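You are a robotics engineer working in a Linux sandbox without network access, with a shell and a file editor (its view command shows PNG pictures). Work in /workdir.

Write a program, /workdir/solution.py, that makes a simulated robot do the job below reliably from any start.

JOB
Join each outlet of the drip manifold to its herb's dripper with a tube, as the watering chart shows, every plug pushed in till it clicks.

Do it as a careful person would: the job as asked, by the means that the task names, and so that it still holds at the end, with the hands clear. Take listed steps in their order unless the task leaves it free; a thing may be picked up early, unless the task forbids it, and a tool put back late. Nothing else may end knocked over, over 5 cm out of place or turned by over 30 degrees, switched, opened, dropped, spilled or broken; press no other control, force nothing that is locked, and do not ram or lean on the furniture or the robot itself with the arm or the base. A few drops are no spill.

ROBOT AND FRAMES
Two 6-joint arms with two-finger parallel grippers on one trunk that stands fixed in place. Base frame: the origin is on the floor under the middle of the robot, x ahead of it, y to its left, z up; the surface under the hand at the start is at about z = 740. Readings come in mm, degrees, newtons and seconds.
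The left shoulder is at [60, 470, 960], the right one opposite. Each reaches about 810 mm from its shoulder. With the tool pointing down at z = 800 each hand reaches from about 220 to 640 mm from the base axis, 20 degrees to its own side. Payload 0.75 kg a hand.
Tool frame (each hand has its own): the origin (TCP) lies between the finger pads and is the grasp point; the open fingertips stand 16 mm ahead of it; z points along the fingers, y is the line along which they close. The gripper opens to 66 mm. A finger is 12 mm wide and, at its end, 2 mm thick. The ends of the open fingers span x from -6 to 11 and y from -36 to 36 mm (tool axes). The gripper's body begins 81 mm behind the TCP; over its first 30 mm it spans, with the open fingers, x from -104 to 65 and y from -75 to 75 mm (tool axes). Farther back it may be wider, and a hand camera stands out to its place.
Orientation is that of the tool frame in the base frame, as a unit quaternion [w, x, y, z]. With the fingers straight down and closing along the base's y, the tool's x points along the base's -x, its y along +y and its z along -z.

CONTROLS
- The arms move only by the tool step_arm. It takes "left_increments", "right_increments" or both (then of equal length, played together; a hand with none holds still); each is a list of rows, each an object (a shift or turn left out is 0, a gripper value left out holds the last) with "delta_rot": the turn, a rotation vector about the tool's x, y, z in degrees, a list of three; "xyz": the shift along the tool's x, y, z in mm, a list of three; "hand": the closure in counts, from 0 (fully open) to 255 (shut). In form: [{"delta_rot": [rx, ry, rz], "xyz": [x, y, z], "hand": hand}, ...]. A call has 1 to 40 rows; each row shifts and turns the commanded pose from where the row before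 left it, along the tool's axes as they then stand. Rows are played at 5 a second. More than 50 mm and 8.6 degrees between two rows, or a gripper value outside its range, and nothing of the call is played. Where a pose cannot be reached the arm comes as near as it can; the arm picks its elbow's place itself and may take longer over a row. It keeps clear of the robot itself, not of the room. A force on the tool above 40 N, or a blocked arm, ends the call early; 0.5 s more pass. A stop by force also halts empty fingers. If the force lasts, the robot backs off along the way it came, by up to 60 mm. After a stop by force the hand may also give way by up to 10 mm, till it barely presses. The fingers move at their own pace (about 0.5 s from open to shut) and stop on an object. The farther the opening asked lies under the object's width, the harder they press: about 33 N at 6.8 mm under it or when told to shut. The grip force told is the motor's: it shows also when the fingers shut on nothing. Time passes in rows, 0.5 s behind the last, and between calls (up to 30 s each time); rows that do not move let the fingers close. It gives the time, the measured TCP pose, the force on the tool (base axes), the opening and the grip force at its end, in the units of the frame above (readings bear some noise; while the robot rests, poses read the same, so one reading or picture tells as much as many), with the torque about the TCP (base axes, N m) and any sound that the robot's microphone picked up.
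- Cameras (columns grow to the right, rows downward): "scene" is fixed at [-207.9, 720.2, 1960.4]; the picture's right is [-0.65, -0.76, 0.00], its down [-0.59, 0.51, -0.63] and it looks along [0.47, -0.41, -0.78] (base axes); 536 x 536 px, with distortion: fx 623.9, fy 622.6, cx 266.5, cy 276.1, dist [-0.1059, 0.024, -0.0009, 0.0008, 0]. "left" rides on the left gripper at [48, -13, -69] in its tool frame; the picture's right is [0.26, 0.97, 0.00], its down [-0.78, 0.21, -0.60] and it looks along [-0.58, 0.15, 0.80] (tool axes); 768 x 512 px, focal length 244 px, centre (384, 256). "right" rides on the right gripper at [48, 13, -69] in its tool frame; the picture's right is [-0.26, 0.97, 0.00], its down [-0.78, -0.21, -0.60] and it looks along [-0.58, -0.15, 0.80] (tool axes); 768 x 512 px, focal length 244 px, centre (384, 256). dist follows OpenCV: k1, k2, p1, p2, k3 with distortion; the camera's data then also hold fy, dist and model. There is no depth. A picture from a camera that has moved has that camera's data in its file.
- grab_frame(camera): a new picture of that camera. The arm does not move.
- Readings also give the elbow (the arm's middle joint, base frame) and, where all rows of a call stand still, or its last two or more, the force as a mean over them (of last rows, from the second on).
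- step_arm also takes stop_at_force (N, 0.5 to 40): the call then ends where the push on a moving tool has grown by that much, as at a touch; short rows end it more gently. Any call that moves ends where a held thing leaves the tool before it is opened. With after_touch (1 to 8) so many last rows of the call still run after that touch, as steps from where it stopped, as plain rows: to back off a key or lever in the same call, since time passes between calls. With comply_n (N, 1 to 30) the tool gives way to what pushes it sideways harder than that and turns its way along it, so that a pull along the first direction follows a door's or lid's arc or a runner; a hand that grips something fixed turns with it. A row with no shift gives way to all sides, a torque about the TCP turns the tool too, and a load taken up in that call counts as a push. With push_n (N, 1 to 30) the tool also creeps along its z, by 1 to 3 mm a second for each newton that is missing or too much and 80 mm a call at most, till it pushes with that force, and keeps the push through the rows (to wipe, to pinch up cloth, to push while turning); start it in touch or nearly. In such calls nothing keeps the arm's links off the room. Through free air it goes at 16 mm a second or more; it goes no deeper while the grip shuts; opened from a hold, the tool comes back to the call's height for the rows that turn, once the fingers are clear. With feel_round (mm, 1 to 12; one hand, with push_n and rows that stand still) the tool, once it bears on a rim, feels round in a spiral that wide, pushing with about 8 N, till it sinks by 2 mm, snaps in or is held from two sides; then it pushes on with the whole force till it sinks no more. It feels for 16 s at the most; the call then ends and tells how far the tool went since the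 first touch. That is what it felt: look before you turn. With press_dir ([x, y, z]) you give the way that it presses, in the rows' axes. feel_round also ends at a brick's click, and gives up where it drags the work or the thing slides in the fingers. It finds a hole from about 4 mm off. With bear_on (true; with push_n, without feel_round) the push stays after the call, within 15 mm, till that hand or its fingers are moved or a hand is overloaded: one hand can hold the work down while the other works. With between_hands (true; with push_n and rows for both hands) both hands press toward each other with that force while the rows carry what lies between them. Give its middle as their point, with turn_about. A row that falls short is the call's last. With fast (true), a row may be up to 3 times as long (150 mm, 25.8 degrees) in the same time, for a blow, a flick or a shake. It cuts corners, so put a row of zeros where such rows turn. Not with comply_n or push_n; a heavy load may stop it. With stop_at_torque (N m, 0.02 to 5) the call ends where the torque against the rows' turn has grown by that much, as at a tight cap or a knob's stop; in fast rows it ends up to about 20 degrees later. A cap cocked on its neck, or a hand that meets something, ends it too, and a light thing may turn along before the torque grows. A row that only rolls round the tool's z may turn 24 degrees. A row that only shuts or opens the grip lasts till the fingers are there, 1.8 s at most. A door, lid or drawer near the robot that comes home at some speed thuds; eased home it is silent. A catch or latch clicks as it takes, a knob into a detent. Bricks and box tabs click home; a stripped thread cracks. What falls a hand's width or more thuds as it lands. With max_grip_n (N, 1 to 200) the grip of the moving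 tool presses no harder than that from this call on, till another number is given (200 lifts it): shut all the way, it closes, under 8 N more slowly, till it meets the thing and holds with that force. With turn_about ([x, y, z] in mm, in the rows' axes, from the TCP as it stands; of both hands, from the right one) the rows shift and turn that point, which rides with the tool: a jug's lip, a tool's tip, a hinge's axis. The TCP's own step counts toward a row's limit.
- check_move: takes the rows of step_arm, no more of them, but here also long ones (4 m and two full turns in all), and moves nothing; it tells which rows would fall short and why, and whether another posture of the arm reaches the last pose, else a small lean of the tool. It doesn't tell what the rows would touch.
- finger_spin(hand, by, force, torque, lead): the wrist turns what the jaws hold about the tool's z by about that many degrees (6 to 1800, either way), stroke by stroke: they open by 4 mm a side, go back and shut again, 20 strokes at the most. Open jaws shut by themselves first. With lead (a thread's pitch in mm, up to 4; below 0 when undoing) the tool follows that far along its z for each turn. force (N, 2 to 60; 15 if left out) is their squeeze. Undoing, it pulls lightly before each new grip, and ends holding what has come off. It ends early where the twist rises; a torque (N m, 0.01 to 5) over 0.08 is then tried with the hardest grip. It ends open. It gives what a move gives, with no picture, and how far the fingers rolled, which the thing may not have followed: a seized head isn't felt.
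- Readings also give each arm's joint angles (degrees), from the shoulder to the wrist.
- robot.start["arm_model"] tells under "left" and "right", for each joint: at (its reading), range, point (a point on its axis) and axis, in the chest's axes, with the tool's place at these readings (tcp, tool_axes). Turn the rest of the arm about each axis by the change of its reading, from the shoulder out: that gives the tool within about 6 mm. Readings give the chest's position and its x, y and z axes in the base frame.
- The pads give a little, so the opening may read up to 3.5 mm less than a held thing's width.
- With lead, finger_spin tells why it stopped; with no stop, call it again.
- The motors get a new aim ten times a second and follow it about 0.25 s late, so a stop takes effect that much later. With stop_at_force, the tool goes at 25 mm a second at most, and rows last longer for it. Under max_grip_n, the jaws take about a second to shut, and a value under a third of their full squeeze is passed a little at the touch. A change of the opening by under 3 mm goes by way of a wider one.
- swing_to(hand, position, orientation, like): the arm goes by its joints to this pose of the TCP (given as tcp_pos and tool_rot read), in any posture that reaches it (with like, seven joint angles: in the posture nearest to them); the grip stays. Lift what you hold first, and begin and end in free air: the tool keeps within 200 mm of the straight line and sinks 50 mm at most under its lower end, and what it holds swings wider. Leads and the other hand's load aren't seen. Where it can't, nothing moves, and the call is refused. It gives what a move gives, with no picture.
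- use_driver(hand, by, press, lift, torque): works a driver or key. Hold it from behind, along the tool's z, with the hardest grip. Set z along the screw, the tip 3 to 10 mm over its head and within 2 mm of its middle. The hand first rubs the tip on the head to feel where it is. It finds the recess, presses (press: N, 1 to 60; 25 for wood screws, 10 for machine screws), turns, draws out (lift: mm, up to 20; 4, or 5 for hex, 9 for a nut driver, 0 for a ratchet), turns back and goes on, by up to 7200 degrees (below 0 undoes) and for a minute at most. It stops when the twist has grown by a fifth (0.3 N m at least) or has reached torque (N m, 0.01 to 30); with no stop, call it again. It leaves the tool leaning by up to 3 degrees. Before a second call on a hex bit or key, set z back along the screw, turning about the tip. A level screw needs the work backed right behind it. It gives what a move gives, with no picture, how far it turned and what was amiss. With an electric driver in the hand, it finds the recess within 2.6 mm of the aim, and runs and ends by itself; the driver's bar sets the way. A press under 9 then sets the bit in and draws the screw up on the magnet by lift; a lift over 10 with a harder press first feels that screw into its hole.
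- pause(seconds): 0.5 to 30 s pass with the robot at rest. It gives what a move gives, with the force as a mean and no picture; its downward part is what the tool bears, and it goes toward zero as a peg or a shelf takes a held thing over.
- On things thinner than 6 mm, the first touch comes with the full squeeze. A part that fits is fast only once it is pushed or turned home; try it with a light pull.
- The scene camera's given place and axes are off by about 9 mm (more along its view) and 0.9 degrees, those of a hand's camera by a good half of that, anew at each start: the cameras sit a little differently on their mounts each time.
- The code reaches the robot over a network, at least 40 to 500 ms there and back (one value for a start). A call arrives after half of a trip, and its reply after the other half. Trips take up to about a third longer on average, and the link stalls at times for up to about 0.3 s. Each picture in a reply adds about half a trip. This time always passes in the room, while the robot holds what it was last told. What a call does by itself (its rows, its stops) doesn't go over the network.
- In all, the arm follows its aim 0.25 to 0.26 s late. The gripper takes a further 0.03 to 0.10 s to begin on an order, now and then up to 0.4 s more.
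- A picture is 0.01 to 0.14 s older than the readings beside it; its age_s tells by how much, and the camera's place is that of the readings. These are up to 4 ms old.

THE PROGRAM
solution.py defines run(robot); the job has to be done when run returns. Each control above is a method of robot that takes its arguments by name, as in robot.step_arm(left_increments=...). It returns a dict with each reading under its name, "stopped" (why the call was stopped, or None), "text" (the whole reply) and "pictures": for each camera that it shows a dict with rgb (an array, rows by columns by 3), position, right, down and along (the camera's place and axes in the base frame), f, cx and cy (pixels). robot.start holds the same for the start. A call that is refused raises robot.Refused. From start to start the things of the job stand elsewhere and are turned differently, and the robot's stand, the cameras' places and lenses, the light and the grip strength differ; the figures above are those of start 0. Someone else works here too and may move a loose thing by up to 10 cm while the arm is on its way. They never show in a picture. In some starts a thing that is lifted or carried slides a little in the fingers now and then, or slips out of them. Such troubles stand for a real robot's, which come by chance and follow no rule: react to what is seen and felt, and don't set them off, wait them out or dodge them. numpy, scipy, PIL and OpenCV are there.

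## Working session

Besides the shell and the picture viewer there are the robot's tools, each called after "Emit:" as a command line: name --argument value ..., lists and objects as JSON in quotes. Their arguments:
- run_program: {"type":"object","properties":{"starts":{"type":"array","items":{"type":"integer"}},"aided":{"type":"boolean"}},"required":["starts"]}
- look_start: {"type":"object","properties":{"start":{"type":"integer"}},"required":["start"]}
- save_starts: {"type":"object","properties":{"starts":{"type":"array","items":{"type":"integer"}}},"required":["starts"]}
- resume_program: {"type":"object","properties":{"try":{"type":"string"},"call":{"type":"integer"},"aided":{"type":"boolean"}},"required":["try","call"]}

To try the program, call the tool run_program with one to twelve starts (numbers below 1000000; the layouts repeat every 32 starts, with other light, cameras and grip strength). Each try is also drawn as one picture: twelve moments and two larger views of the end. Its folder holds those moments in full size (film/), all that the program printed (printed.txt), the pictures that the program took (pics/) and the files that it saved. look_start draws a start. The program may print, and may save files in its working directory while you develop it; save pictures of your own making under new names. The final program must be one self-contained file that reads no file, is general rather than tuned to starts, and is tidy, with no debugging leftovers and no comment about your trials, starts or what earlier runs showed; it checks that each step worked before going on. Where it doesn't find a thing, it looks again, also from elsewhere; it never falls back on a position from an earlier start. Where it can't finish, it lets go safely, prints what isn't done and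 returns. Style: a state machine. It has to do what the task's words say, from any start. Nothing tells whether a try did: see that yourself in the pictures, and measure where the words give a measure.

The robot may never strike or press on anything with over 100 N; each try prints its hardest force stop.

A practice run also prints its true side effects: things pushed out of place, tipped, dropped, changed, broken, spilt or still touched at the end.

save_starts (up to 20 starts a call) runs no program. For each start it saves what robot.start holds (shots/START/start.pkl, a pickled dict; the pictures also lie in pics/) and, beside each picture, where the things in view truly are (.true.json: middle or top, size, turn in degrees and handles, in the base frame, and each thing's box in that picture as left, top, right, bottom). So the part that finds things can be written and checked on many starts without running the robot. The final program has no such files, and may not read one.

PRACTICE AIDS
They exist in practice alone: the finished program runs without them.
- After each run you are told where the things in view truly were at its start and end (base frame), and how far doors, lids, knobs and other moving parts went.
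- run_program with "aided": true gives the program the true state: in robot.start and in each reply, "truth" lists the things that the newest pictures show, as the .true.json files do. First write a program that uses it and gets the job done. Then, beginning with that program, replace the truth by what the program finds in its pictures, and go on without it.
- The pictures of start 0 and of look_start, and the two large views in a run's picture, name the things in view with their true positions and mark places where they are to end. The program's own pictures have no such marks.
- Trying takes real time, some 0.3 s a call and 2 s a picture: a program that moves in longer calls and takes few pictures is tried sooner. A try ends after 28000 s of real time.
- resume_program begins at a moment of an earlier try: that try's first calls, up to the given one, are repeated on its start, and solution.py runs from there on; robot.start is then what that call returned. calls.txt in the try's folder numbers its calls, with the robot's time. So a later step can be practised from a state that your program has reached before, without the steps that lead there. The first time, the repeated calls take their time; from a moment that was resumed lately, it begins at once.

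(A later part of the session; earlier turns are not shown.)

```bash
cd /workdir/dev; cat src/z_dev.py; cat ed.py; cat off.py; cat sim.py; cat takes.py
```

```text
# ---- development wrapper (not part of the final program)
import pickle, traceback, sys, time as _time
np.set_printoptions(precision=1, suppress=True, linewidth=200)
RESUME = None
STOP_CALL, STOP_SETBACKS = 800, 7
_OUT = open('out.txt', 'w'); _LOG = []; _N = [0, 0, 0.0]; _T0 = _time.time()
def say(*a): _OUT.write(' '.join(map(str, a)) + '\n'); _OUT.flush()
_print = print
def print(*a): _print(f'[{_N[0]}]', *a); say('!!', *a)
class _Proxy:
    def __init__(s, r): s.r, s.start, s.Refused, s.truth = r, r.start, r.Refused, None
    def __getattr__(s, n):
        f = getattr(s.r, n)
        def g(**k):
            r = f(**k); _N[0] += 1
            if n == 'grab_frame':
                _N[1] += 1; s.truth = r.get('truth')
            else:
                _N[2] = r['time']; t = f'{_N[0]} t={r["time"]:.0f}'
                for side in ('left', 'right'):
                    if side + '_increments' in k:
                        t += f" {side[0]}{len(k[side + '_increments'])} {np.array(r[side + '_tcp_pos']).round().astype(int)} F={np.array(r[side + '_wrist_force']).round().astype(int)} w={r[side + '_gripper_width']}"
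                extra = [l for l in r['text'].split('\n') if not l.startswith(('time', 'left_', 'right_', 'chest', 'left joints', 'right joints'))]
                say(t, *extra)
                if r.get('heard') and 'snap' not in str(r['heard']): _print(f"[{_N[0]}] heard", r.get('heard'))
            return r
        return g
def _plain(v):
    if isinstance(v, Plug): return ('Plug', v.__dict__)
    return v
def _rich(v):
    return Plug(**v[1]) if isinstance(v, tuple) and v and isinstance(v[0], str) else v
def _state(job):
    d = {k: v for k, v in job.__dict__.items() if k not in ('robot', 'advance', 'left', 'right', 'arms', 'rows', 'outlets', 'drippers')}
    return dict(job={k: _plain(v) for k, v in d.items()}, arms={a.side: {k: _plain(v) for k, v in a.__dict__.items() if k not in ('robot', 'partner')} for a in job.arms},
                rows=[(r.middle, r.azimuth, set(r.taken)) for r in job.rows])
def _restore(job, d):
    for k, v in d['job'].items(): setattr(job, k, _rich(v))
    for a in job.arms: a.__dict__.update({k: _rich(v) for k, v in d['arms'][a.side].items()})
    for r, v in zip(job.rows, d['rows']): r.middle, r.azimuth, r.taken = v
def _spy(name, fmt, owner=None):
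    f = getattr(owner, name) if owner else globals()[name]
    def g(*a, **k):
        r = f(*a, **k)
        try: say('   ', name, fmt(r, *a, **k))
        except Exception as e: say('    spy failed', name, repr(e))
        return r
    if owner: setattr(owner, name, g)
    else: globals()[name] = g
_pl = lambda p: f'{p.middle} {np.round(p.axis * 100).astype(int)} q={p.quality:.2f}'
_spy('plugs_in_air', lambda r, *a: '; '.join(map(_pl, r)) + ' exp ' + _pl(a[1]))
_spy('merged', lambda r, *a: _pl(r))
_spy('plug_in_hand', lambda r, *a: ' exp '.join(f'{r.middle} pitch {r.pitch:.0f} q={r.quality:.2f}' for r in (r, a[1])))
_TOP = []
_spy('socket_top', lambda r, *a: _TOP.insert(0, r) or f'{r} moved {r - a[2]}')
_spy('follow_manifold', lambda r, *a: f'{a[1].middle} {a[1].azimuth:.1f}')
_spy('plugs_on_table', lambda r, *a: '; '.join(map(_pl, r)))
_spy('best_pick', lambda r, *a: f'{_pl(r.plug)} -> {r.point} tail {r.tail} open {r.opening} cost {r.cost:.1f} z {np.round(r.axes[:, 2] * 100)}' if r else 'none', Job)
_spy('calibrate_joints', lambda r, *a: ' '.join(str(x.offsets) for x in a[0]) + ' ' + ' '.join(f'{x.middle} {x.azimuth:.0f}' for x in a[1:3]))
_spy('adjust', lambda r, *a: f'n={len(r)} med={np.median(r):.2f} p80={np.percentile(r, 80):.2f}')
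_spy('match_labels', lambda r, *a: r)
_spy('settle', lambda r, *a, **k: a[0].position - a[1], Arm)
def _tip(a): return (a.load.carried_by(*a.pose).along(STEM_TIP) - _TOP[0]) @ about_z(azimuth_of(a.axes[:, 2]))
_spy('set_stem_on', lambda r, *a: f'{r} {_tip(a[0])} clicked {a[0].clicked}')
_spy('sightings', lambda r, *a: f'{a[1].name} {[n for n, _ in r]}')
_spy('sits_in', lambda r, *a: f'{a[1]} {r}')
def run(robot):
    rb = _Proxy(robot); job = Job(rb); state = State.SURVEY; states = {}
    look = Arm.look
    def look2(s):
        p = look(s); say(f'{_N[0]} PIC {_N[1] - 1} {s.side}', *[(*map(int, t['centre']), t['tilt']) for t in rb.truth or [] if t['name'] == 'tube plug' and t['centre'][2] > 845])
        _LOG.append(dict(call=_N[0], side=s.side, joints=p.joints, opening=p.opening, focal=p.focal, centre=p.centre, truth=rb.truth)); return p
    Arm.look = look2
    real_play = play
    def play2(rows, **k):
        a = next(iter(rows))
        if 'push_n' not in k: return real_play(rows, **k)
        t0 = _tip(a); r = real_play(rows, **k)
        say('    PUSH', a.side[0], 'd' if _TOP[0][2] > 805 else 'o', k['push_n'], 'snap' if 'snap' in str(r.get('heard')) else '----', 'before', t0, 'after', _tip(a), a.load.middle, round(a.load.pitch), 'az', round(azimuth_of(a.axes[:, 2]))); return r
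    globals()['play'] = play2
    if RESUME:
        name, d = pickle.load(open(f'/workdir/runs/{RESUME[0]}/log.pkl', 'rb'))[1][RESUME[1]]
        _restore(job, d); state = State[name]; _N[0] = RESUME[1]
    advance = job.advance
    def advance2(state):
        if _N[0] > STOP_CALL or job.setbacks > STOP_SETBACKS: _print('dev stop'); return State.DONE
        states[_N[0]] = (state.name, pickle.loads(pickle.dumps(_state(job))))
        say(f'== {state.name} call {_N[0]} outlet {job.outlet} real {_time.time() - _T0:.0f}'); return advance(state)
    job.advance = advance2
    try:
        job.run(state)
    except Exception:
        say(traceback.format_exc()); _print(traceback.format_exc()[-600:])
    states[10 ** 6] = ('DONE', _state(job))
    _print('taken', sorted(job.outlets.taken), sorted(job.drippers.taken), f'calls {_N[0]} pics {_N[1]} t {_N[2]:.0f} real {_time.time() - _T0:.0f}')
    pickle.dump((_LOG, states), open('log.pkl', 'wb'))
def sub(f,a,b):
    f='/workdir/dev/src/'+f; s=open(f).read(); assert s.count(a)==1,(f,a,s.count(a)); open(f,'w').write(s.replace(a,b))
def cut(f,a,b,new):
    """replace from the start of a up to the start of b (None: the end)"""
    f='/workdir/dev/src/'+f; s=open(f).read(); assert s.count(a)==1,(f,a,s.count(a)); i=s.index(a); j=len(s) if b is None else s.index(b,i+1); open(f,'w').write(s[:i]+new+s[j:])
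# offline harness
import pickle,glob,os,sys,time,numpy as np
np.set_printoptions(precision=2,suppress=True,linewidth=200)
for f in sorted(glob.glob('/workdir/dev/src/[a-y]_*.py')): exec(compile(open(f).read(),f,'exec'))
class Fake:
    def __init__(s,start): s.start=start
    def grab_frame(s,camera): return {'pictures':{camera:s.pic}}
def survey(s,run='018'):
    rb=Fake(pickle.load(open(f'/workdir/shots/{s}/start.pkl','rb'))); A={k:Arm(rb,k) for k in('left','right')}; P=[]
    first={k:Picture(A[k],rb.start['pictures'][k]) for k in A}
    for d in pickle.load(open(f'/workdir/runs/{run}_start{s}/d.pkl','rb')):
        a=A[d['side']]; a.take_readings(d['reading']); rb.pic=d['pic']; p=a.look(); p.truth=d['truth']; P.append(p)
    calibrate_mount(A['left'],[first['left'],P[0],P[1]]); calibrate_mount(A['right'],[first['right'],P[6],P[7]])
    for k,ii in (('left',(0,1)),('right',(6,7))):
        calibrate_colours(A[k],[P[i] for i in ii])
        for i,p in enumerate(P):
            if p.arm is A[k] and i not in ii: p.rgb*=A[k].colour_gains
    for p in P: p.place()
    return A,P
def show(ims,n,sc=1,name='m'):
    ims=[np.clip(i,0,255).astype(np.uint8) for i in ims]; ims=[cv2.cvtColor(i,cv2.COLOR_GRAY2BGR) if i.ndim==2 else i[...,::-1] for i in ims]
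    h=max(i.shape[0] for i in ims); w=max(i.shape[1] for i in ims); ims=[cv2.copyMakeBorder(np.ascontiguousarray(i),0,h-i.shape[0]+2,0,w-i.shape[1]+2,0) for i in ims]
    while len(ims)%n: ims.append(ims[0]*0)
    m=np.vstack([np.hstack(ims[i:i+n]) for i in range(0,len(ims),n)])
    cv2.imwrite(f'/workdir/dev/{name}.png',cv2.resize(m,None,fx=sc,fy=sc,interpolation=cv2.INTER_AREA if sc<1 else cv2.INTER_CUBIC))
def calibrated(s,run='018',idx=(9,2,3,5,8,10,0,1,6,7)):
    A,P=survey(s,run); arms=list(A.values()); V=[P[i] for i in idx]
    O=outlet_row(); Dr=dripper_row()
    m=calibrate_joints(arms,O,Dr,V)
    for p in P: p.place()
    return A,P,O,Dr,m
def cached(s):
    f=f'/workdir/dev/cal{s}.pkl'
    if not os.path.exists(f):
        A,P,O,Dr,m=calibrated(s)
        pickle.dump(({k:(a.offsets,a.tool_shift) for k,a in A.items()},(O.middle,O.azimuth,Dr.middle,Dr.azimuth)),open(f,'wb'))
    A,P=survey(s); c,r=pickle.load(open(f,'rb'))
    for k in A: A[k].offsets,A[k].tool_shift=c[k]
    for p in P: p.place()
    O=outlet_row(); Dr=dripper_row(); O.middle,O.azimuth,Dr.middle,Dr.azimuth=r
    return A,P,O,Dr
GOOD=(0,2,3,4,5,6,7,10,11)
class Run:
    """pictures of a dev run, with the calibration of its end"""
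    def __init__(s,name):
        s.dir=glob.glob(f'/workdir/runs/{name}')[0]; s.log,s.states=pickle.load(open(s.dir+'/log.pkl','rb'))
        s.files=[f for f in sorted(glob.glob(s.dir+'/pics/*.png'),key=lambda f:int(f.split('/')[-1].split('_')[0])) if '/000_' not in f]
        s.files=s.files[len(s.files)-len(s.log):]
        s.job=Job(Fake(pickle.load(open('/workdir/shots/0/start.pkl','rb')))); s.at(10**6)
    def at(s,call):
        d=s.states[max(k for k in s.states if k<=call)][1]; j=s.job
        for k,v in d['job'].items():
            if isinstance(v,tuple) and v and isinstance(v[0],str): v=Plug(**v[1]) if v[0]=='Plug' else State[v[1]]
            if k in ('links','chart_stand','outlet','hanging','setbacks','repeats','checks','abandoned','failed_picks'): setattr(j,k,v)
        for a in (j.left,j.right): a.__dict__.update({k:Plug(**v[1]) if isinstance(v,tuple) and isinstance(v[0],str) else v for k,v in d['arms'][a.side].items()})
        for r,v in zip((j.outlets,j.drippers),d['rows']): r.middle,r.azimuth,r.taken=v
        return j
    def pic(s,i):
        d=s.log[i]; a=getattr(s.job,d['side']); a.joints,a.opening=d['joints'],d['opening']
        p=Picture(a,dict(rgb=cv2.imread(s.files[i])[...,::-1],f=d['focal'],cx=d['centre'][0],cy=d['centre'][1]))
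        p.call=d['call']; p.truth=[t for t in d['truth'] or [] if t['name']=='tube plug']; return p
def draw(p,plug,sc=4,h=55):
    o=body_outline(plug,p); c=np.round(o.mean(0)).astype(int); c=np.clip(c,h,p.size-h)
    im=cv2.resize(p.rgb[c[1]-h:c[1]+h,c[0]-h:c[0]+h],None,fx=sc,fy=sc,interpolation=cv2.INTER_CUBIC)
    for q in (o-c+h+.5)*sc-.5: cv2.circle(im,tuple(np.round(q).astype(int).tolist()),1,(0,255,255),-1)
    return im[::-1,::-1]
# kinematic dry run
exec(open('off.py').read())
import json,collections,traceback
np.set_printoptions(precision=0,suppress=True)
DEAD_BAND=np.zeros(6)
ROWS=[]
for s in (0,1,2,3,5,6,7,8,9,10,11,12):
    d=pickle.load(open(f'/workdir/runs/023_start{s}/log.pkl','rb'))[1][10**6][1]; ROWS.append((d['rows'],d['job']['chart_stand'],s))
START=pickle.load(open('/workdir/shots/0/start.pkl','rb'))
class RB:
    start=START
    class Refused(Exception): pass
class Pic:
    def __init__(s,a): s.arm=a; s.position=a.position+a.axes@a.mount[0]
    def project(s,p): return np.asarray(p)[...,:2]*100
Arm.look=lambda s:Pic(s)
Arm.rest=lambda s,t:None
W=collections.defaultdict(list); G={}
def note(kind,val,info): W[kind,G['state']].append((val,G['seed'],info))
def play(rows,**o):
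    job=G['job']; G['calls']+=1
    poses={a:[a.forward(a.joints)] for a in rows}
    for a,rr in rows.items():
        for r in rr:
            if 'hand' in r:
                a.opening=66*(1-r['hand']/255) if r['hand']<255 else G['thick']
            if 'xyz' in r:
                p,x=poses[a][-1]; poses[a].append((p+x@r['xyz'],x@turn(r['delta_rot'])))
                assert norm(r['xyz'])<50 and norm(r['delta_rot'])<8.6,(r,G['state'])
    n=max(map(len,poses.values())); ob=Obstacles(job.rows,job.chart_stand)
    for i in range(1,n):
        P={a:(poses[a][min(i,len(poses[a])-1)] if a in poses else a.pose) for a in job.arms}
        pts={a:hand_points(P[a],a.opening) for a in P}
        if norm(P[job.left][0]-P[job.right][0])<350: d=cdist(*pts.values()); d[len(HAND_BODY):,len(HAND_BODY):]+=13; note('gap',d.min(),(P[job.left][0],P[job.right][0]))
        for a in poses:
            j=a.solution(*P[a])
            note('bend',-1 if j is None else j[4],(a.side,P[a][0]))
            if P[a][0][2]<960:
                body=pts[a][:len(HAND_BODY)]
                note('obst',ob.clearance(body),(a.side,P[a][0])); note('table',body[:,2].min()-740,(a.side,P[a][0]))
                if G['state'] not in('INSERT',): note('fing',ob.clearance(pts[a][len(HAND_BODY):]),(a.side,P[a][0]))
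    if n>1:
        for a in rows: a.joints=a.aim.copy()
    if 'push_n' in o: next(iter(rows)).clicked=G['rng'].random()>G['fail']
    return {'stopped':None}
def plugs_on_table(pic,around=None,reach=np.inf):
    a=pic.arm
    return [p for t in G['tubes'] for p in t if (norm(p.middle-around)<reach if around is not None else norm((p.middle-pic.position)[:2])<260)]
def trace_tube(pic,plug):
    pts=plug.middle-TAILS[:,None]*plug.axis; pts[TAILS>=20,2]=743
    room=np.full(len(TAILS),23.)
    if plug.crowded: room[TAILS<plug.crowded]=0
    return pts,np.tile(-plug.axis,(len(TAILS),1)),room
is_gone=lambda *a:False
plug_in_hand=lambda p,e:e
follow_manifold=lambda *a:None
socket_top=lambda p,r,e,t:e
sightings=lambda *a:[]
_shut=shut_on
def shut_on(arm,pick):
    G['thick']=12.5 if pick.by_plug else 3.3; _shut(arm,pick); G['tubes']=[t for t in G['tubes'] if not any(p is pick.plug for p in t)]; G['last']=pick
    G['picks'].append(f"{arm.side[0]}{pick.tail:.0f}/{arm.load.pitch:.0f}")
_tp,_tt=take_plug,take_tube
def take_plug(*a): G['thick']=12.5; _tp(*a)
def take_tube(*a): G['thick']=3.3; _tt(*a)
plugs_in_air=lambda p,e,r:[G['hang']]
_present=Job.present
def present(s):
    r=_present(s); g=G['rng']; lean=np.radians(min(abs(g.normal(0,18)),45)); h=heading(g.uniform(0,360))
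    off=g.normal(0,1,3)*([6,6,3] if s.half_done else [12,12,24]); 
    G['hang']=Plug(s.hanging.middle+off,np.sin(lean)*h-np.cos(lean)*UP); return r
Job.present=present
_lay=Job.lay_down
def lay_down(s,arm):
    _lay(s,arm); G['tubes'].append([mk(arm.position*[1,1,0]+[0,0,747],-heading(azimuth_of(arm.axes[:,2])))])
Job.lay_down=lay_down
def mk(m,ax):
    p=Plug(np.array(m,float),ax); p.crowded=G['rng'].choice([0,20,90],p=G['crowd']); return p
def tubes(s):
    out={}
    for d in pickle.load(open(f'/workdir/runs/023_start{s}/log.pkl','rb'))[0][:13]:
        for t in d['truth']:
            if t['name']=='drip tube': c=np.array(t['centre']); cur=out.setdefault(next((k for k in out if norm(c-k)<6),tuple(c)),[])
            elif t['name']=='tube plug' and all(norm(p.middle-t['centre'])>6 for p in cur):
                ax=heading(t['yaw']+90); ax*=np.sign((np.array(t['centre'])-c)@ax); cur.append(mk(t['centre'][:2]+[747],ax))
    for k,t in out.items():
        if not t and os.environ.get('V'): _p(s,'no plugs',np.array(k),len(out))
    return [t for t in out.values() if t]+[[mk([330,-330,747],heading(180))] for t in out.values() if not t]
def one(seed,fail=0,crowd=(1,0,0),verbose=False):
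    g=np.random.default_rng(seed); job=Job(RB()); rows,stand,s=ROWS[seed%12]
    G.update(job=job,seed=seed,rng=g,fail=fail,crowd=crowd,calls=0,picks=[]); G['tubes']=tubes(s)
    for r,v in zip(job.rows,rows): r.middle,r.azimuth=v[0].copy(),v[1]
    if seed>=12: job.outlets.middle+=g.uniform(-1,1,2)*[10,15]; job.outlets.azimuth+=g.uniform(-4,4)
    job.chart_stand=stand; job.links={1:0,3:1,0:2,5:3,2:4,4:5}
    for a in job.arms: a.aim=a.joints=a.solution(*inward_pose(a,(340,50+300*a.sign,1030),15,15))
    st=State.CHOOSE; seq=''
    while st is not State.DONE:
        G['state']=st.name; seq+={'CHOOSE':' ','CHECK':'k','SWAP':'S','RECOVER':'!','LET_GO':'L'}.get(st.name,st.name[0].lower()); st=job.advance(st)
    _p(seed,G['calls'],seq,G['picks'],'OK' if len(job.outlets.taken)==6 else ('FAIL',[[(p.middle,p.axis*100) for p in t] for t in G['tubes']],job.drippers.middle))
_p=print; MSG=collections.Counter()
def print(t): MSG[re.sub(r'\[.*','',t)]+=1
import re
_fw=first_with_room
def first_with_room(arm,poses,partner_pose=None):
    poses=list(poses)
    try: return _fw(arm,poses,partner_pose)
    except Setback:
        if os.environ.get('V'):
            _p(G['seed'],G['state'],arm.side,'partner',arm.partner.position,round(azimuth_of(arm.partner.axes[:,2])))
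            for p in poses: _p('   ',p[0],round(azimuth_of(p[1][:,2])),round(angle_between(p[1][:,2],-UP)),arm.solution(*p),round(cdist(hand_points(p,arm.opening),hand_points(partner_pose or arm.partner.pose,arm.partner.opening)).min()))
        raise
_wt=way_to_take
def way_to_take(arm,plug,grips,azs):
    try: return _wt(arm,plug,grips,azs)
    except Setback:
        if os.environ.get('V'):
            _p(G['seed'],'way',arm.side,plug.middle,plug.axis*100,'partner',arm.partner.position,round(azimuth_of(arm.partner.axes[:,2])),len(grips))
            for az in azs:
                p=taking_pose(plug,-5,grips[0],az,0.7); _p('   ',az,arm.solution(*p),round(cdist(hand_points(p,44),hand_points(arm.partner.pose,arm.partner.opening)).min()))
        raise
def summary():
    for k in sorted(W):
        v=sorted(W[k],key=lambda e:e[0]); lim=dict(gap=16,bend=12,obst=8,table=10,fing=8)[k[0]]
        if v[0][0]<lim: _p(k,len({e[1] for e in v if e[0]<lim}),'seeds; worst',round(v[0][0]),v[0][1:])
    for m,c in MSG.most_common(): _p(c,m)
if __name__=='__main__':
    a,b=int(sys.argv[1]),int(sys.argv[2]); fail=float(sys.argv[3]); crowd=eval(sys.argv[4])
    for seed in range(a,b): one(seed,fail,crowd)
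    summary()
import re,glob,sys,numpy as np
for f in sorted(glob.glob(f'/workdir/runs/{sys.argv[1]}_start*/out.txt'),key=lambda f:int(f.split('start')[1].split('/')[0])):
    T=open(f).read(); parts=re.split(r'^== ',T,flags=re.M)[1:]; out=[]
    for i,p in enumerate(parts):
        if not p.startswith('TAKE'): continue
        call=int(p.split()[2]); n=(int(parts[i+1].split()[2]) if i+1<len(parts) else call)-call
        prev=parts[i-2].split()[0][:3]; pic=re.search(r'PIC (\d+) (\w)',p)
        m=re.findall(r'merged \[(.*?)\] \[(.*?)\]',p) or re.findall(r'plugs_in_air \[(.*?)\] \[(.*?)\]',p)
        err=re.search(r'!! TAKE: (.*)',p); w=re.search(r' w=([\d.]+)',parts[i-1])
        if m: a=np.fromstring(m[0][1],sep=' '); pos=np.fromstring(m[0][0],sep=' ').round().astype(int); d=f'{pos} {a[:2].astype(int)} lean {np.degrees(np.arccos(-a[2]/np.linalg.norm(a))):.0f}'
        else: d=''
        hand=re.findall(r'plug_in_hand \[(.*?)\] pitch (-?\d+) q=([\d.]+)',p)
        if len(sys.argv)>2 and not err: continue
        print(f.split('start')[1].split('/')[0],prev,'g'+('P' if w and float(w[1])>8 else 'T'),pic and pic[2]+pic[1],f'n={n}',re.sub(' +',' ',d),'->',err[1][:28] if err else (f'ok {hand[-1][1]}' if hand else 'tube'))
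```

```bash
cd /workdir; ls runs/023_start0 runs/029_start1 dev; grep -n "def push_home" -B32 -A30 $(ls dev/old*/* dev/*.bak dev/v*.py 2>/dev/null) 2>/dev/null | head -120
```

```text
dev:
a1.py
a10.py
a2.py
a3.py
a4.py
a5.py
a6.py
a7.py
a8.py
a9.py
air.pkl
air.py
air2.py
ba0.py
ba1.py
bias.py
cal0.pkl
cal10.pkl
cal11.pkl
cal2.pkl
cal3.pkl
cal4.pkl
cal5.pkl
cal6.pkl
cal7.pkl
e.py
e1.py
e2.py
e3.py
e4.py
e5.py
e6.py
e7.py
ed.py
err.py
fing.pkl
fr.py
fr2.py
grips.pkl
grips.py
inhand.pkl
leans.py
lg.py
lib0.py
m.png
m1.png
m2.py
m3.py
m4.py
mk.sh
mkair.py
mkair2.py
mont.py
mont2.py
moved.py
off.py
probe1.py
probe2.py
probe3.py
probe4.py
pushes.py
sim.py
src
src_022
src_023
t1.py
t2.py
t3.py
t4.py
t5.py
t6.py
t7.py
t8.py
takes.py
tk.py
top.py
views0.pkl
views1.pkl

runs/023_start0:
calls.txt
film
film.png
log.pkl
out.txt
pics
printed.txt
solution.py

runs/029_start1:
calls.txt
film
film.png
log.pkl
out.txt
pics
printed.txt
solution.py
```

```bash
cd /workdir; cat dev/pushes.py; grep -h "PUSH" runs/023_start*/out.txt | head -70 | cut -c1-200
```

```text
import re,glob,sys,numpy as np
np.set_printoptions(precision=1,suppress=True)
G={}
for f in sorted(glob.glob(f'/workdir/runs/{sys.argv[1]}_start*/out.txt')):
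    prev=''
    for l in open(f):
        if 'PUSH' in l:
            w=l.split(); v=[np.fromstring(x,sep=' ') for x in re.findall(r'\[(.*?)\]',l)]
            if w[3]=='snap': G.setdefault(w[1]+w[2],[]).append(np.r_[v[0],v[1],v[2],int(w[-3])])
            else: print(f.split('/')[-2][9:],prev.split()[0],re.sub(' +',' ',l.strip()[5:]),re.sub(' +',' ',prev.split('touch:')[-1][:20]),'sank' if 'sank' in prev else prev.strip()[-50:])
        prev=l
for k,v in sorted(G.items()): print(k,len(v),'mean',np.mean(v,0),'sd',np.std(v,0))
    PUSH r d snap before [0.6 0.4 1.9] after [  2.4  -0.8 -10.7] [ 4.7 -0.2  8. ] 50 az 58
    PUSH r o snap before [0.9 1.9 8.9] after [  2.4   0.6 -10.3] [ 8.6 -0.1  9. ] 47 az 1
    PUSH r d snap before [-0.1  1.4  6.1] after [  1.4  -0.6 -10.7] [ 5.6 -0.1  8.9] 48 az 56
    PUSH r o snap before [0.2 0.6 8.1] after [ 2.7  0.6 -9.3] [7.7 0.  8.5] 43 az 11
    PUSH r d snap before [-0.2  1.3  1.7] after [  2.3  -0.7 -10.2] [ 5.4 -0.2  7.4] 49 az 57
    PUSH r d snap before [0.6 1.3 3.6] after [ 1.8  0.4 -9.6] [ 3.9 -0.3  8.3] 45 az 59
    PUSH r o snap before [2.5 0.4 8.4] after [  2.9  -0.6 -10.4] [ 4.4 -0.5  9.7] 51 az -9
    PUSH r d snap before [-1.2 -0.5  4.4] after [ 0.8  0.7 -9.3] [ 5.7 -0.1  7.9] 48 az 59
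    PUSH l o snap before [ 1.7 -1.2  7.8] after [  2.5   1.1 -11. ] [ 3.9  0.2 11.3] 44 az -10
    PUSH r d snap before [-0.5  1.2 -0.1] after [  0.3   0.9 -10.4] [ 6.6 -0.1  6.9] 50 az 60
    PUSH r o snap before [ 1.1  1.1 10.4] after [ 3.3  0.6 -9.8] [ 9.6 -0.3  5.9] 53 az -8
    PUSH r d snap before [-1.1 -0.3  2.8] after [  0.2   0.7 -10.7] [ 5.2 -0.2  7.3] 53 az 60
    PUSH r o snap before [2.  0.3 9.9] after [  4.    0.3 -12.2] [ 6.2 -0.6  6.5] 54 az 16
    PUSH r d snap before [-1.2  0.5  0.6] after [  0.8   0.7 -11.3] [ 5.8 -0.3  7.1] 50 az 61
    PUSH r o snap before [2.5 1.  9.7] after [  2.8  -0.4 -10.6] [ 9.  -0.7  7.3] 54 az -8
    PUSH l d snap before [-0.2 -0.2  5.4] after [  1.9   0.2 -12.3] [4.4 0.3 9.4] 50 az -59
    PUSH l o snap before [ 0.7 -0.9  6.9] after [  6.2  -0.5 -12.6] [8.3 0.7 9.1] 60 az -8
    PUSH l d snap before [ 0.6 -0.3  4.2] after [ -0.    0.  -12.5] [7.3 0.2 6.8] 48 az -58
    PUSH r d snap before [ 0.7 -0.4  4.5] after [  0.5  -0.6 -10.9] [ 4.4 -0.  10.9] 48 az 57
    PUSH r o snap before [0.8 1.5 8.5] after [  3.4   0.8 -11. ] [ 8.8 -0.1  9.3] 49 az -8
    PUSH r d snap before [-0.1  1.1  1.5] after [  0.2  -0.6 -10.6] [ 1.   0.  11.8] 49 az 57
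    PUSH r o snap before [0.8 0.7 6.9] after [  2.4   0.  -11.3] [8.1 0.1 7.2] 45 az 8
    PUSH r d snap before [-0.1  1.1  6.8] after [ 4.7  0.5 -9.4] [ 3.3 -0.2 11.7] 50 az 63
    PUSH r o snap before [ 0.3 -0.3  6.5] after [ 1.4  0.4 -9.8] [ 7.7 -0.3  9.3] 50 az 0
    PUSH r d snap before [ 0.9 -0.2  6. ] after [  2.4   0.5 -11.1] [ 3.4 -0.4 11. ] 58 az 63
    PUSH r o ---- before [0.6 1.3 2.5] after [  7.6  -0.1 -11.2] [ 6.8 -0.7 11.6] 54 az 9
    PUSH r d snap before [0.8 0.5 8. ] after [  0.1  -0.3 -10.9] [ 5.7 -0.2  6.7] 51 az 59
    PUSH r o snap before [0.3 2.2 8.8] after [  3.2   0.8 -10.7] [ 4.8 -0.4  6.4] 51 az -1
    PUSH r d ---- before [ 0.5 -0.6  4.3] after [-0.1  0.  -8.8] [ 6.4 -0.3  7.3] 51 az 60
    PUSH r d snap before [ 0.  -0.8  7.6] after [  0.7   0.  -10.7] [ 5.2 -0.5  4.8] 32 az 59
    PUSH r o snap before [0.5 1.2 6.6] after [  2.8  -0.1 -10.9] [ 8.  -0.3  6.4] 53 az 19
    PUSH r d snap before [1.7 0.  7.9] after [  1.7   0.3 -11.7] [ 3.1 -0.3 11.6] 57 az 59
    PUSH r o snap before [0.7 1.2 5.4] after [  2.8   0.5 -11. ] [ 6.  -0.3  7.4] 52 az -1
    PUSH l d snap before [0.4 0.1 6.4] after [ 1.7 -0.4 -9.1] [ 3.1  0.1 12.3] 48 az -60
    PUSH l o snap before [1.1 0.2 5.7] after [  4.    0.9 -10.1] [6.7 0.8 9.7] 55 az 0
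    PUSH l d snap before [-0.6 -0.3  3.9] after [-0.2 -1.3 -9.5] [4.9 0.2 4.8] 48 az -60
    PUSH l o snap before [0.3 1.3 2.2] after [  3.6   0.7 -10.3] [4.7 0.5 7.4] 52 az 0
    PUSH r d snap before [-0.9  0.3  0.7] after [  0.1  -1.6 -10.3] [ 7.3 -0.2  7.2] 50 az 60
    PUSH r o snap before [1.  2.5 9.1] after [  4.8   0.4 -12.6] [ 8.9 -0.2  6.5] 48 az -4
    PUSH r d ---- before [0.3 0.2 3.7] after [-0.3 -1.5 -8.5] [ 5.8 -0.2  9.6] 49 az 60
    PUSH r d snap before [-0.4  0.6  8.8] after [  0.9  -1.5 -11.3] [ 3.9 -0.3  8.1] 39 az 61
    PUSH r o snap before [ 0.5 -1.  -1.7] after [  1.3   0.1 -11.1] [ 8.4 -0.1  8.5] 46 az 16
    PUSH r d snap before [0.4 1.3 4.1] after [  1.5  -1.3 -10.9] [ 5.4 -0.3 10. ] 51 az 61
    PUSH r o snap before [0.2 2.6 9.7] after [  4.4   0.7 -11.5] [ 5.6 -0.3 10.1] 48 az -4
    PUSH l d snap before [-0.3 -0.6  0.8] after [ 4.1  0.6 -9.7] [4.8 0.3 7.2] 50 az -59
    PUSH l o ---- before [ 1.3 -0.9  6.5] after [ 5.9  0.6 -6.7] [ 4.   0.4 10.5] 51 az -3
    PUSH l o snap before [ 2.9 -0.5  6.3] after [ 1.8  0.6 -9.5] [3.6 0.5 9.7] 59 az -3
    PUSH l d snap before [-0.1 -0.8  5.2] after [  3.4   0.7 -10. ] [4.5 0.4 5.3] 50 az -59
    PUSH l o snap before [1.  0.5 6.3] after [  3.    1.  -10.4] [4.9 0.8 9.8] 55 az -4
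    PUSH l d snap before [ 1.5 -1.3  4.9] after [  5.6   1.1 -10.2] [5.4 0.4 7.8] 51 az -59
    PUSH l o snap before [2.7 0.7 6.6] after [  3.6   1.1 -10.6] [8.3 0.8 6.4] 56 az -4
    PUSH r d ---- before [-1.2 -1.5  5.1] after [ 4.1  0.3 -6.4] [ 5.4 -0.2 10.5] 48 az 59
    PUSH r d snap before [ 0.8 -0.5  5.9] after [  2.2  -0.4 -10.6] [ 5.3 -0.1  9.6] 50 az 58
    PUSH r o ---- before [ 2.   0.3 11.3] after [12.2  2.9 -9.8] [ 6.  -0.7  8.8] 55 az 2
    PUSH r o snap before [ 1.4 -0.   9.4] after [ 6.1 -0.9 -9.9] [ 5.4 -0.7  8.3] 52 az 5
    PUSH r d snap before [-1.4  0.1  1.1] after [  0.   -0.3 -10.1] [ 6.3 -0.2  6.6] 49 az 59
    PUSH l o ---- before [ 1.3 -1.1  5.8] after [-12.5  -6.3 -19.5] [4.8 0.1 9.9] 46 az 0
    PUSH l o snap before [ 1.6 -1.1  7.1] after [  2.8   1.1 -10.8] [4.5 0.4 8.6] 73 az 3
    PUSH r d snap before [-0.5  0.6  1.7] after [  2.6  -0.9 -11. ] [ 7.  -0.2  7.1] 49 az 58
    PUSH r o ---- before [ 1.   2.1 11.1] after [10.1  1.1 -8.6] [ 8.2 -0.1  7.9] 48 az 22
    PUSH r o snap before [0.1 0.8 6.6] after [-1.6  0.6 -8.6] [ 7.7 -0.2  7.6] 42 az 32
    PUSH l d snap before [ 0.1 -0.3  4.5] after [  2.2  -0.8 -11.7] [4.5 0.1 8.9] 50 az -61
    PUSH l o snap before [1.1 1.2 5.7] after [  3.6   1.6 -10.9] [7.4 0.4 8.1] 49 az 1
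    PUSH l d snap before [-0.5 -0.1  3.6] after [  4.3  -0.7 -10.8] [3.9 0.1 7.9] 49 az -62
    PUSH l o snap before [1.9 0.2 5.9] after [  4.8   0.2 -11.1] [ 5.6  0.5 10.8] 50 az 3
    PUSH r d snap before [0.7 0.7 3.8] after [ 2.7  1.2 -9.7] [-1.4 -0.1 13.8] 43 az 60
    PUSH r o ---- before [1.4 2.2 9.2] after [ 3.   0.1 -6.6] [ 6.5 -0.2  6.5] 49 az 5
    PUSH r o snap before [1.  2.6 9.2] after [  0.3   0.6 -12. ] [ 5.7 -0.2  5.3] 47 az 4
    PUSH r d snap before [0.7 0.3 3.5] after [ 3.5  1.1 -8.3] [ 5.4 -0.1  6.9] 48 az 60
    PUSH r d snap before [0.4 1.4 3.3] after [  2.6  -0.5 -11.7] [ 4.3 -0.7  7.9] 47 az 58
```

```bash
cd /workdir; grep -n "def insert" -A48 runs/023_start0/solution.py; grep -n "def push_home" -A32 runs/023_start0/solution.py; grep -h "PUSH\|set_stem_on" runs/029_start{1,14}/out.txt | cut -c1-150 | head -70
```

```text
1596:    def insert(self):
1597-        """The hand pushes its plug into the socket till it clicks, and lets go."""
1598-        arm = self.loaded[0]
1599-        row, number = self.socket_for(arm)
1600-        pictures = [arm.look()]
1601-        arm.load = plug_in_hand(pictures[0], arm.load)
1602-        if row is self.outlets:
1603-            before = row.sockets()[number]
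1604-            follow_manifold(pictures[0], row)
1605-            if norm(row.sockets()[number] - before) > 20:
1606-                return State.CARRY
1607-        azimuth = self.azimuth_for(arm)
1608-        top = socket_top(pictures, row, row.sockets()[number], 10)
1609-
1610-        def over(height, back=0):
1611-            return upright(arm.load, top + (STEM_TIP + height) * UP - back * heading(azimuth), azimuth)
1612-
1613-        arm.move(over(20, 12), step=15)
1614-        pictures.append(arm.look())
1615-        self.require_hold(arm)
1616-        arm.load = plug_in_hand(pictures[-1], arm.load)
1617-        top = socket_top(pictures, row, top, 8)
1618-        for tolerance in (1.5, 2, 3):
1619-            arm.move(over(14), over(5), step=6)
1620-            arm.poise(-UP)
1621-            if norm((arm.load.carried_by(*arm.pose).along(STEM_TIP) - top)[:2]) < tolerance:
1622-                break
1623-            arm.move(over(20, 12), step=15)
1624-        else:
1625-            raise Setback(f"the plug does not come to rest over the {row.name}")
1626-        reply = play({arm: [{}] * 5}, push_n=15, feel_round=6, press_dir=(arm.axes.T @ -UP).tolist())
1627-        arm.aim = arm.joints.copy()
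1628-        if "snap" not in str(reply.get("heard")):
1629-            arm.move(shifted(arm.pose, 40 * UP), step=10)
1630-            arm.load.quality = 0
1631-            raise Setback("the plug has not clicked")
1632-        row.taken.add(number)
1633-        self.repeats = 0
1634-        arm.open_to(row.finger_room)
1635-        arm.move(shifted(arm.pose, 12 * UP - 40 * heading(azimuth)), step=10)
1636-        arm.move(shifted(arm.pose, 40 * UP - 60 * heading(azimuth)))
1637-        return self.next_step()
1638-
1639-    def recover(self):
1640-        """Hands that have lost their hold get out of the way, and the work goes on from there."""
1641-        self.inserter.rest(1)
1642-        for arm in (self.inserter, self.holder):
1643-            if not arm.holds:
1644-                arm.open_to(max(arm.opening, 27))
    set_stem_on False [ 0.6  0.3 -0.5] clicked False
    set_stem_on False [-1.6  1.  -0. ] clicked False
    set_stem_on False [2.1 0.1 0.6] clicked False
    PUSH r d 15 snap before [2.1 0.1 0.6] after [ 0.4  0.9 -9. ] [ 5.4 -0.4  5. ] 51 az 58
    set_stem_on False [ 0.8 -1.8 -2.1] clicked False
    set_stem_on False [-2.1 -1.2 -1.9] clicked False
    set_stem_on False [ 3.4 -0.6 -2.3] clicked False
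    PUSH l o 15 snap before [ 3.4 -0.6 -2.3] after [  5.4   1.6 -11.1] [ 6.8  0.6 16.8] 74 az -9
    set_stem_on False [-0.2  0.2 -1.4] clicked False
    set_stem_on False [-1.7 -1.7  0.1] clicked False
    set_stem_on False [4.  1.  0.8] clicked False
    PUSH r d 15 ---- before [4.  1.  0.8] after [10.1  4.  -7.8] [ 6.4 -0.3  5.3] 54 az 58
    PUSH r d 16 ---- before [10.1  4.  -7.8] after [11.   3.4 -7.7] [ 6.4 -0.3  5.3] 54 az 58
    PUSH r d 24 ---- before [11.   3.4 -7.7] after [10.9  3.7 -7.6] [ 6.4 -0.3  5.3] 54 az 57
    set_stem_on False [ 0.6  0.2 -1. ] clicked False
    set_stem_on False [-1.9  1.  -1.4] clicked False
    set_stem_on False [3.6 0.5 0.3] clicked False
    PUSH r d 15 snap before [3.6 0.5 0.3] after [ 1.   1.1 -8.9] [ 4.8 -0.7  6.2] 60 az 59
    set_stem_on False [ 2.  -2.3 -2. ] clicked False
    set_stem_on False [-1.6 -1.6 -2.2] clicked False
    set_stem_on True [ 2.7  0.9 -3.5] clicked False
    PUSH l o 16 snap before [ 2.7  0.9 -3.5] after [  2.9   0.7 -11.8] [8.  0.5 9.2] 52 az -11
    set_stem_on False [ 0.   0.4 -1.2] clicked False
    set_stem_on False [-1.4  0.3 -0.3] clicked False
    set_stem_on False [ 3.  -0.7  0.3] clicked False
    PUSH r d 15 snap before [ 3.  -0.7  0.3] after [ 2.2  0.3 -8.9] [ 8.1 -0.2 15.8] 62 az 58
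    set_stem_on True [ 0.7  0.3 -3.5] clicked False
    PUSH l o 16 snap before [ 0.7  0.3 -3.5] after [  1.8   0.1 -12. ] [6.2 0.5 7.6] 63 az 2
    set_stem_on False [ 0.5  1.  -2.4] clicked False
    set_stem_on False [-3.2 -1.3 -1. ] clicked False
    set_stem_on False [ 3.  -1.3 -1.3] clicked False
    PUSH l d 15 snap before [ 3.  -1.3 -1.3] after [  1.9   0.7 -10.7] [8.3 0.2 5.9] 49 az -61
    set_stem_on True [ 1.5  0.8 -2.8] clicked False
    PUSH l o 16 snap before [ 1.5  0.8 -2.8] after [  2.6   0.7 -11.6] [7.  0.3 8.5] 50 az 2
    set_stem_on False [-0.1 -1.1 -1.7] clicked False
    set_stem_on False [-1.   1.2 -1.6] clicked False
    set_stem_on False [ 2.3  0.9 -2.3] clicked False
    PUSH l d 15 snap before [ 2.3  0.9 -2.3] after [  3.7   1.  -10.2] [7.9 0.3 8.2] 49 az -62
    set_stem_on True [ 1.7  0.4 -3. ] clicked False
    PUSH l o 16 snap before [ 1.7  0.4 -3. ] after [  3.7   0.7 -11.7] [ 6.1  0.5 10.3] 55 az 1
    set_stem_on False [ 1.  -0.4 -2.2] clicked False
    set_stem_on False [-2.6 -0.3 -1.9] clicked False
    set_stem_on True [ 2.6  1.3 -2.9] clicked False
    PUSH l d 16 snap before [ 2.6  1.3 -2.9] after [  2.3   1.3 -11.5] [6.1 0.4 9.1] 50 az -60
    set_stem_on True [ 0.6  1.1 -3.6] clicked False
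    PUSH l o 16 snap before [ 0.6  1.1 -3.6] after [  3.6   1.3 -11.8] [8.1 0.4 7.7] 55 az 1
    set_stem_on False [ 1.4  0.2 -0.9] clicked False
    set_stem_on False [-2.4 -0.9 -1.6] clicked False
    set_stem_on False [ 3.8 -1.4 -1. ] clicked False
    PUSH r d 15 snap before [ 3.8 -1.4 -1. ] after [  3.1  -1.5 -10.8] [ 3.5 -0.2 10.2] 54 az 62
    set_stem_on False [ 0.4 -0.  -2.2] clicked False
    set_stem_on False [-3. -0. -1.] clicked False
    set_stem_on False [ 3.8 -0.1 -1.1] clicked False
    PUSH l o 15 ---- before [ 3.8 -0.1 -1.1] after [ 6.4 -0.  -6.6] [ 8.8 -0.1 14.3] 64 az -3
    PUSH l o 16 ---- before [ 6.4 -0.  -6.6] after [ 7.  -0.  -6.9] [ 8.8 -0.1 14.3] 64 az -4
    PUSH l o 24 snap before [ 7.  -0.  -6.9] after [ 6.7 -0.2 -9.9] [ 8.8 -0.1 14.3] 64 az -5
    set_stem_on False [ 0.8 -0.9 -1.1] clicked False
    set_stem_on False [-1.7 -0.3 -1.4] clicked False
    set_stem_on False [ 2.6  1.8 -0.8] clicked False
    PUSH r d 15 ---- before [ 2.6  1.8 -0.8] after [ 9.3  7.5 -9.2] [ 6.6 -0.2  8.1] 54 az 62
    PUSH r d 16 ---- before [ 9.3  7.5 -9.2] after [  7.4  13.8 -19.7] [ 6.6 -0.2  8.1] 54 az 62
    PUSH r d 24 ---- before [  7.4  13.8 -19.7] after [  7.9  13.4 -19.9] [ 6.6 -0.2  8.1] 54 az 62
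    set_stem_on False [-0.3  1.1 -1.1] clicked False
    set_stem_on False [-1.  -0.1 -1.3] clicked False
    set_stem_on False [ 3.1  0.  -0.4] clicked False
    PUSH r d 15 snap before [ 3.1  0.  -0.4] after [  0.2  -0.7 -10.1] [ 7.2 -0.2  7. ] 52 az 62
    set_stem_on True [ 0.6  0.6 -2.7] clicked False
    PUSH l o 16 snap before [ 0.6  0.6 -2.7] after [ 1.4  0.4 -9.9] [ 8.3  0.3 14.2] 72 az -4
    set_stem_on False [ 0.5  1.3 -1.2] clicked False
    set_stem_on False [-3.  -0.8 -1.2] clicked False
```

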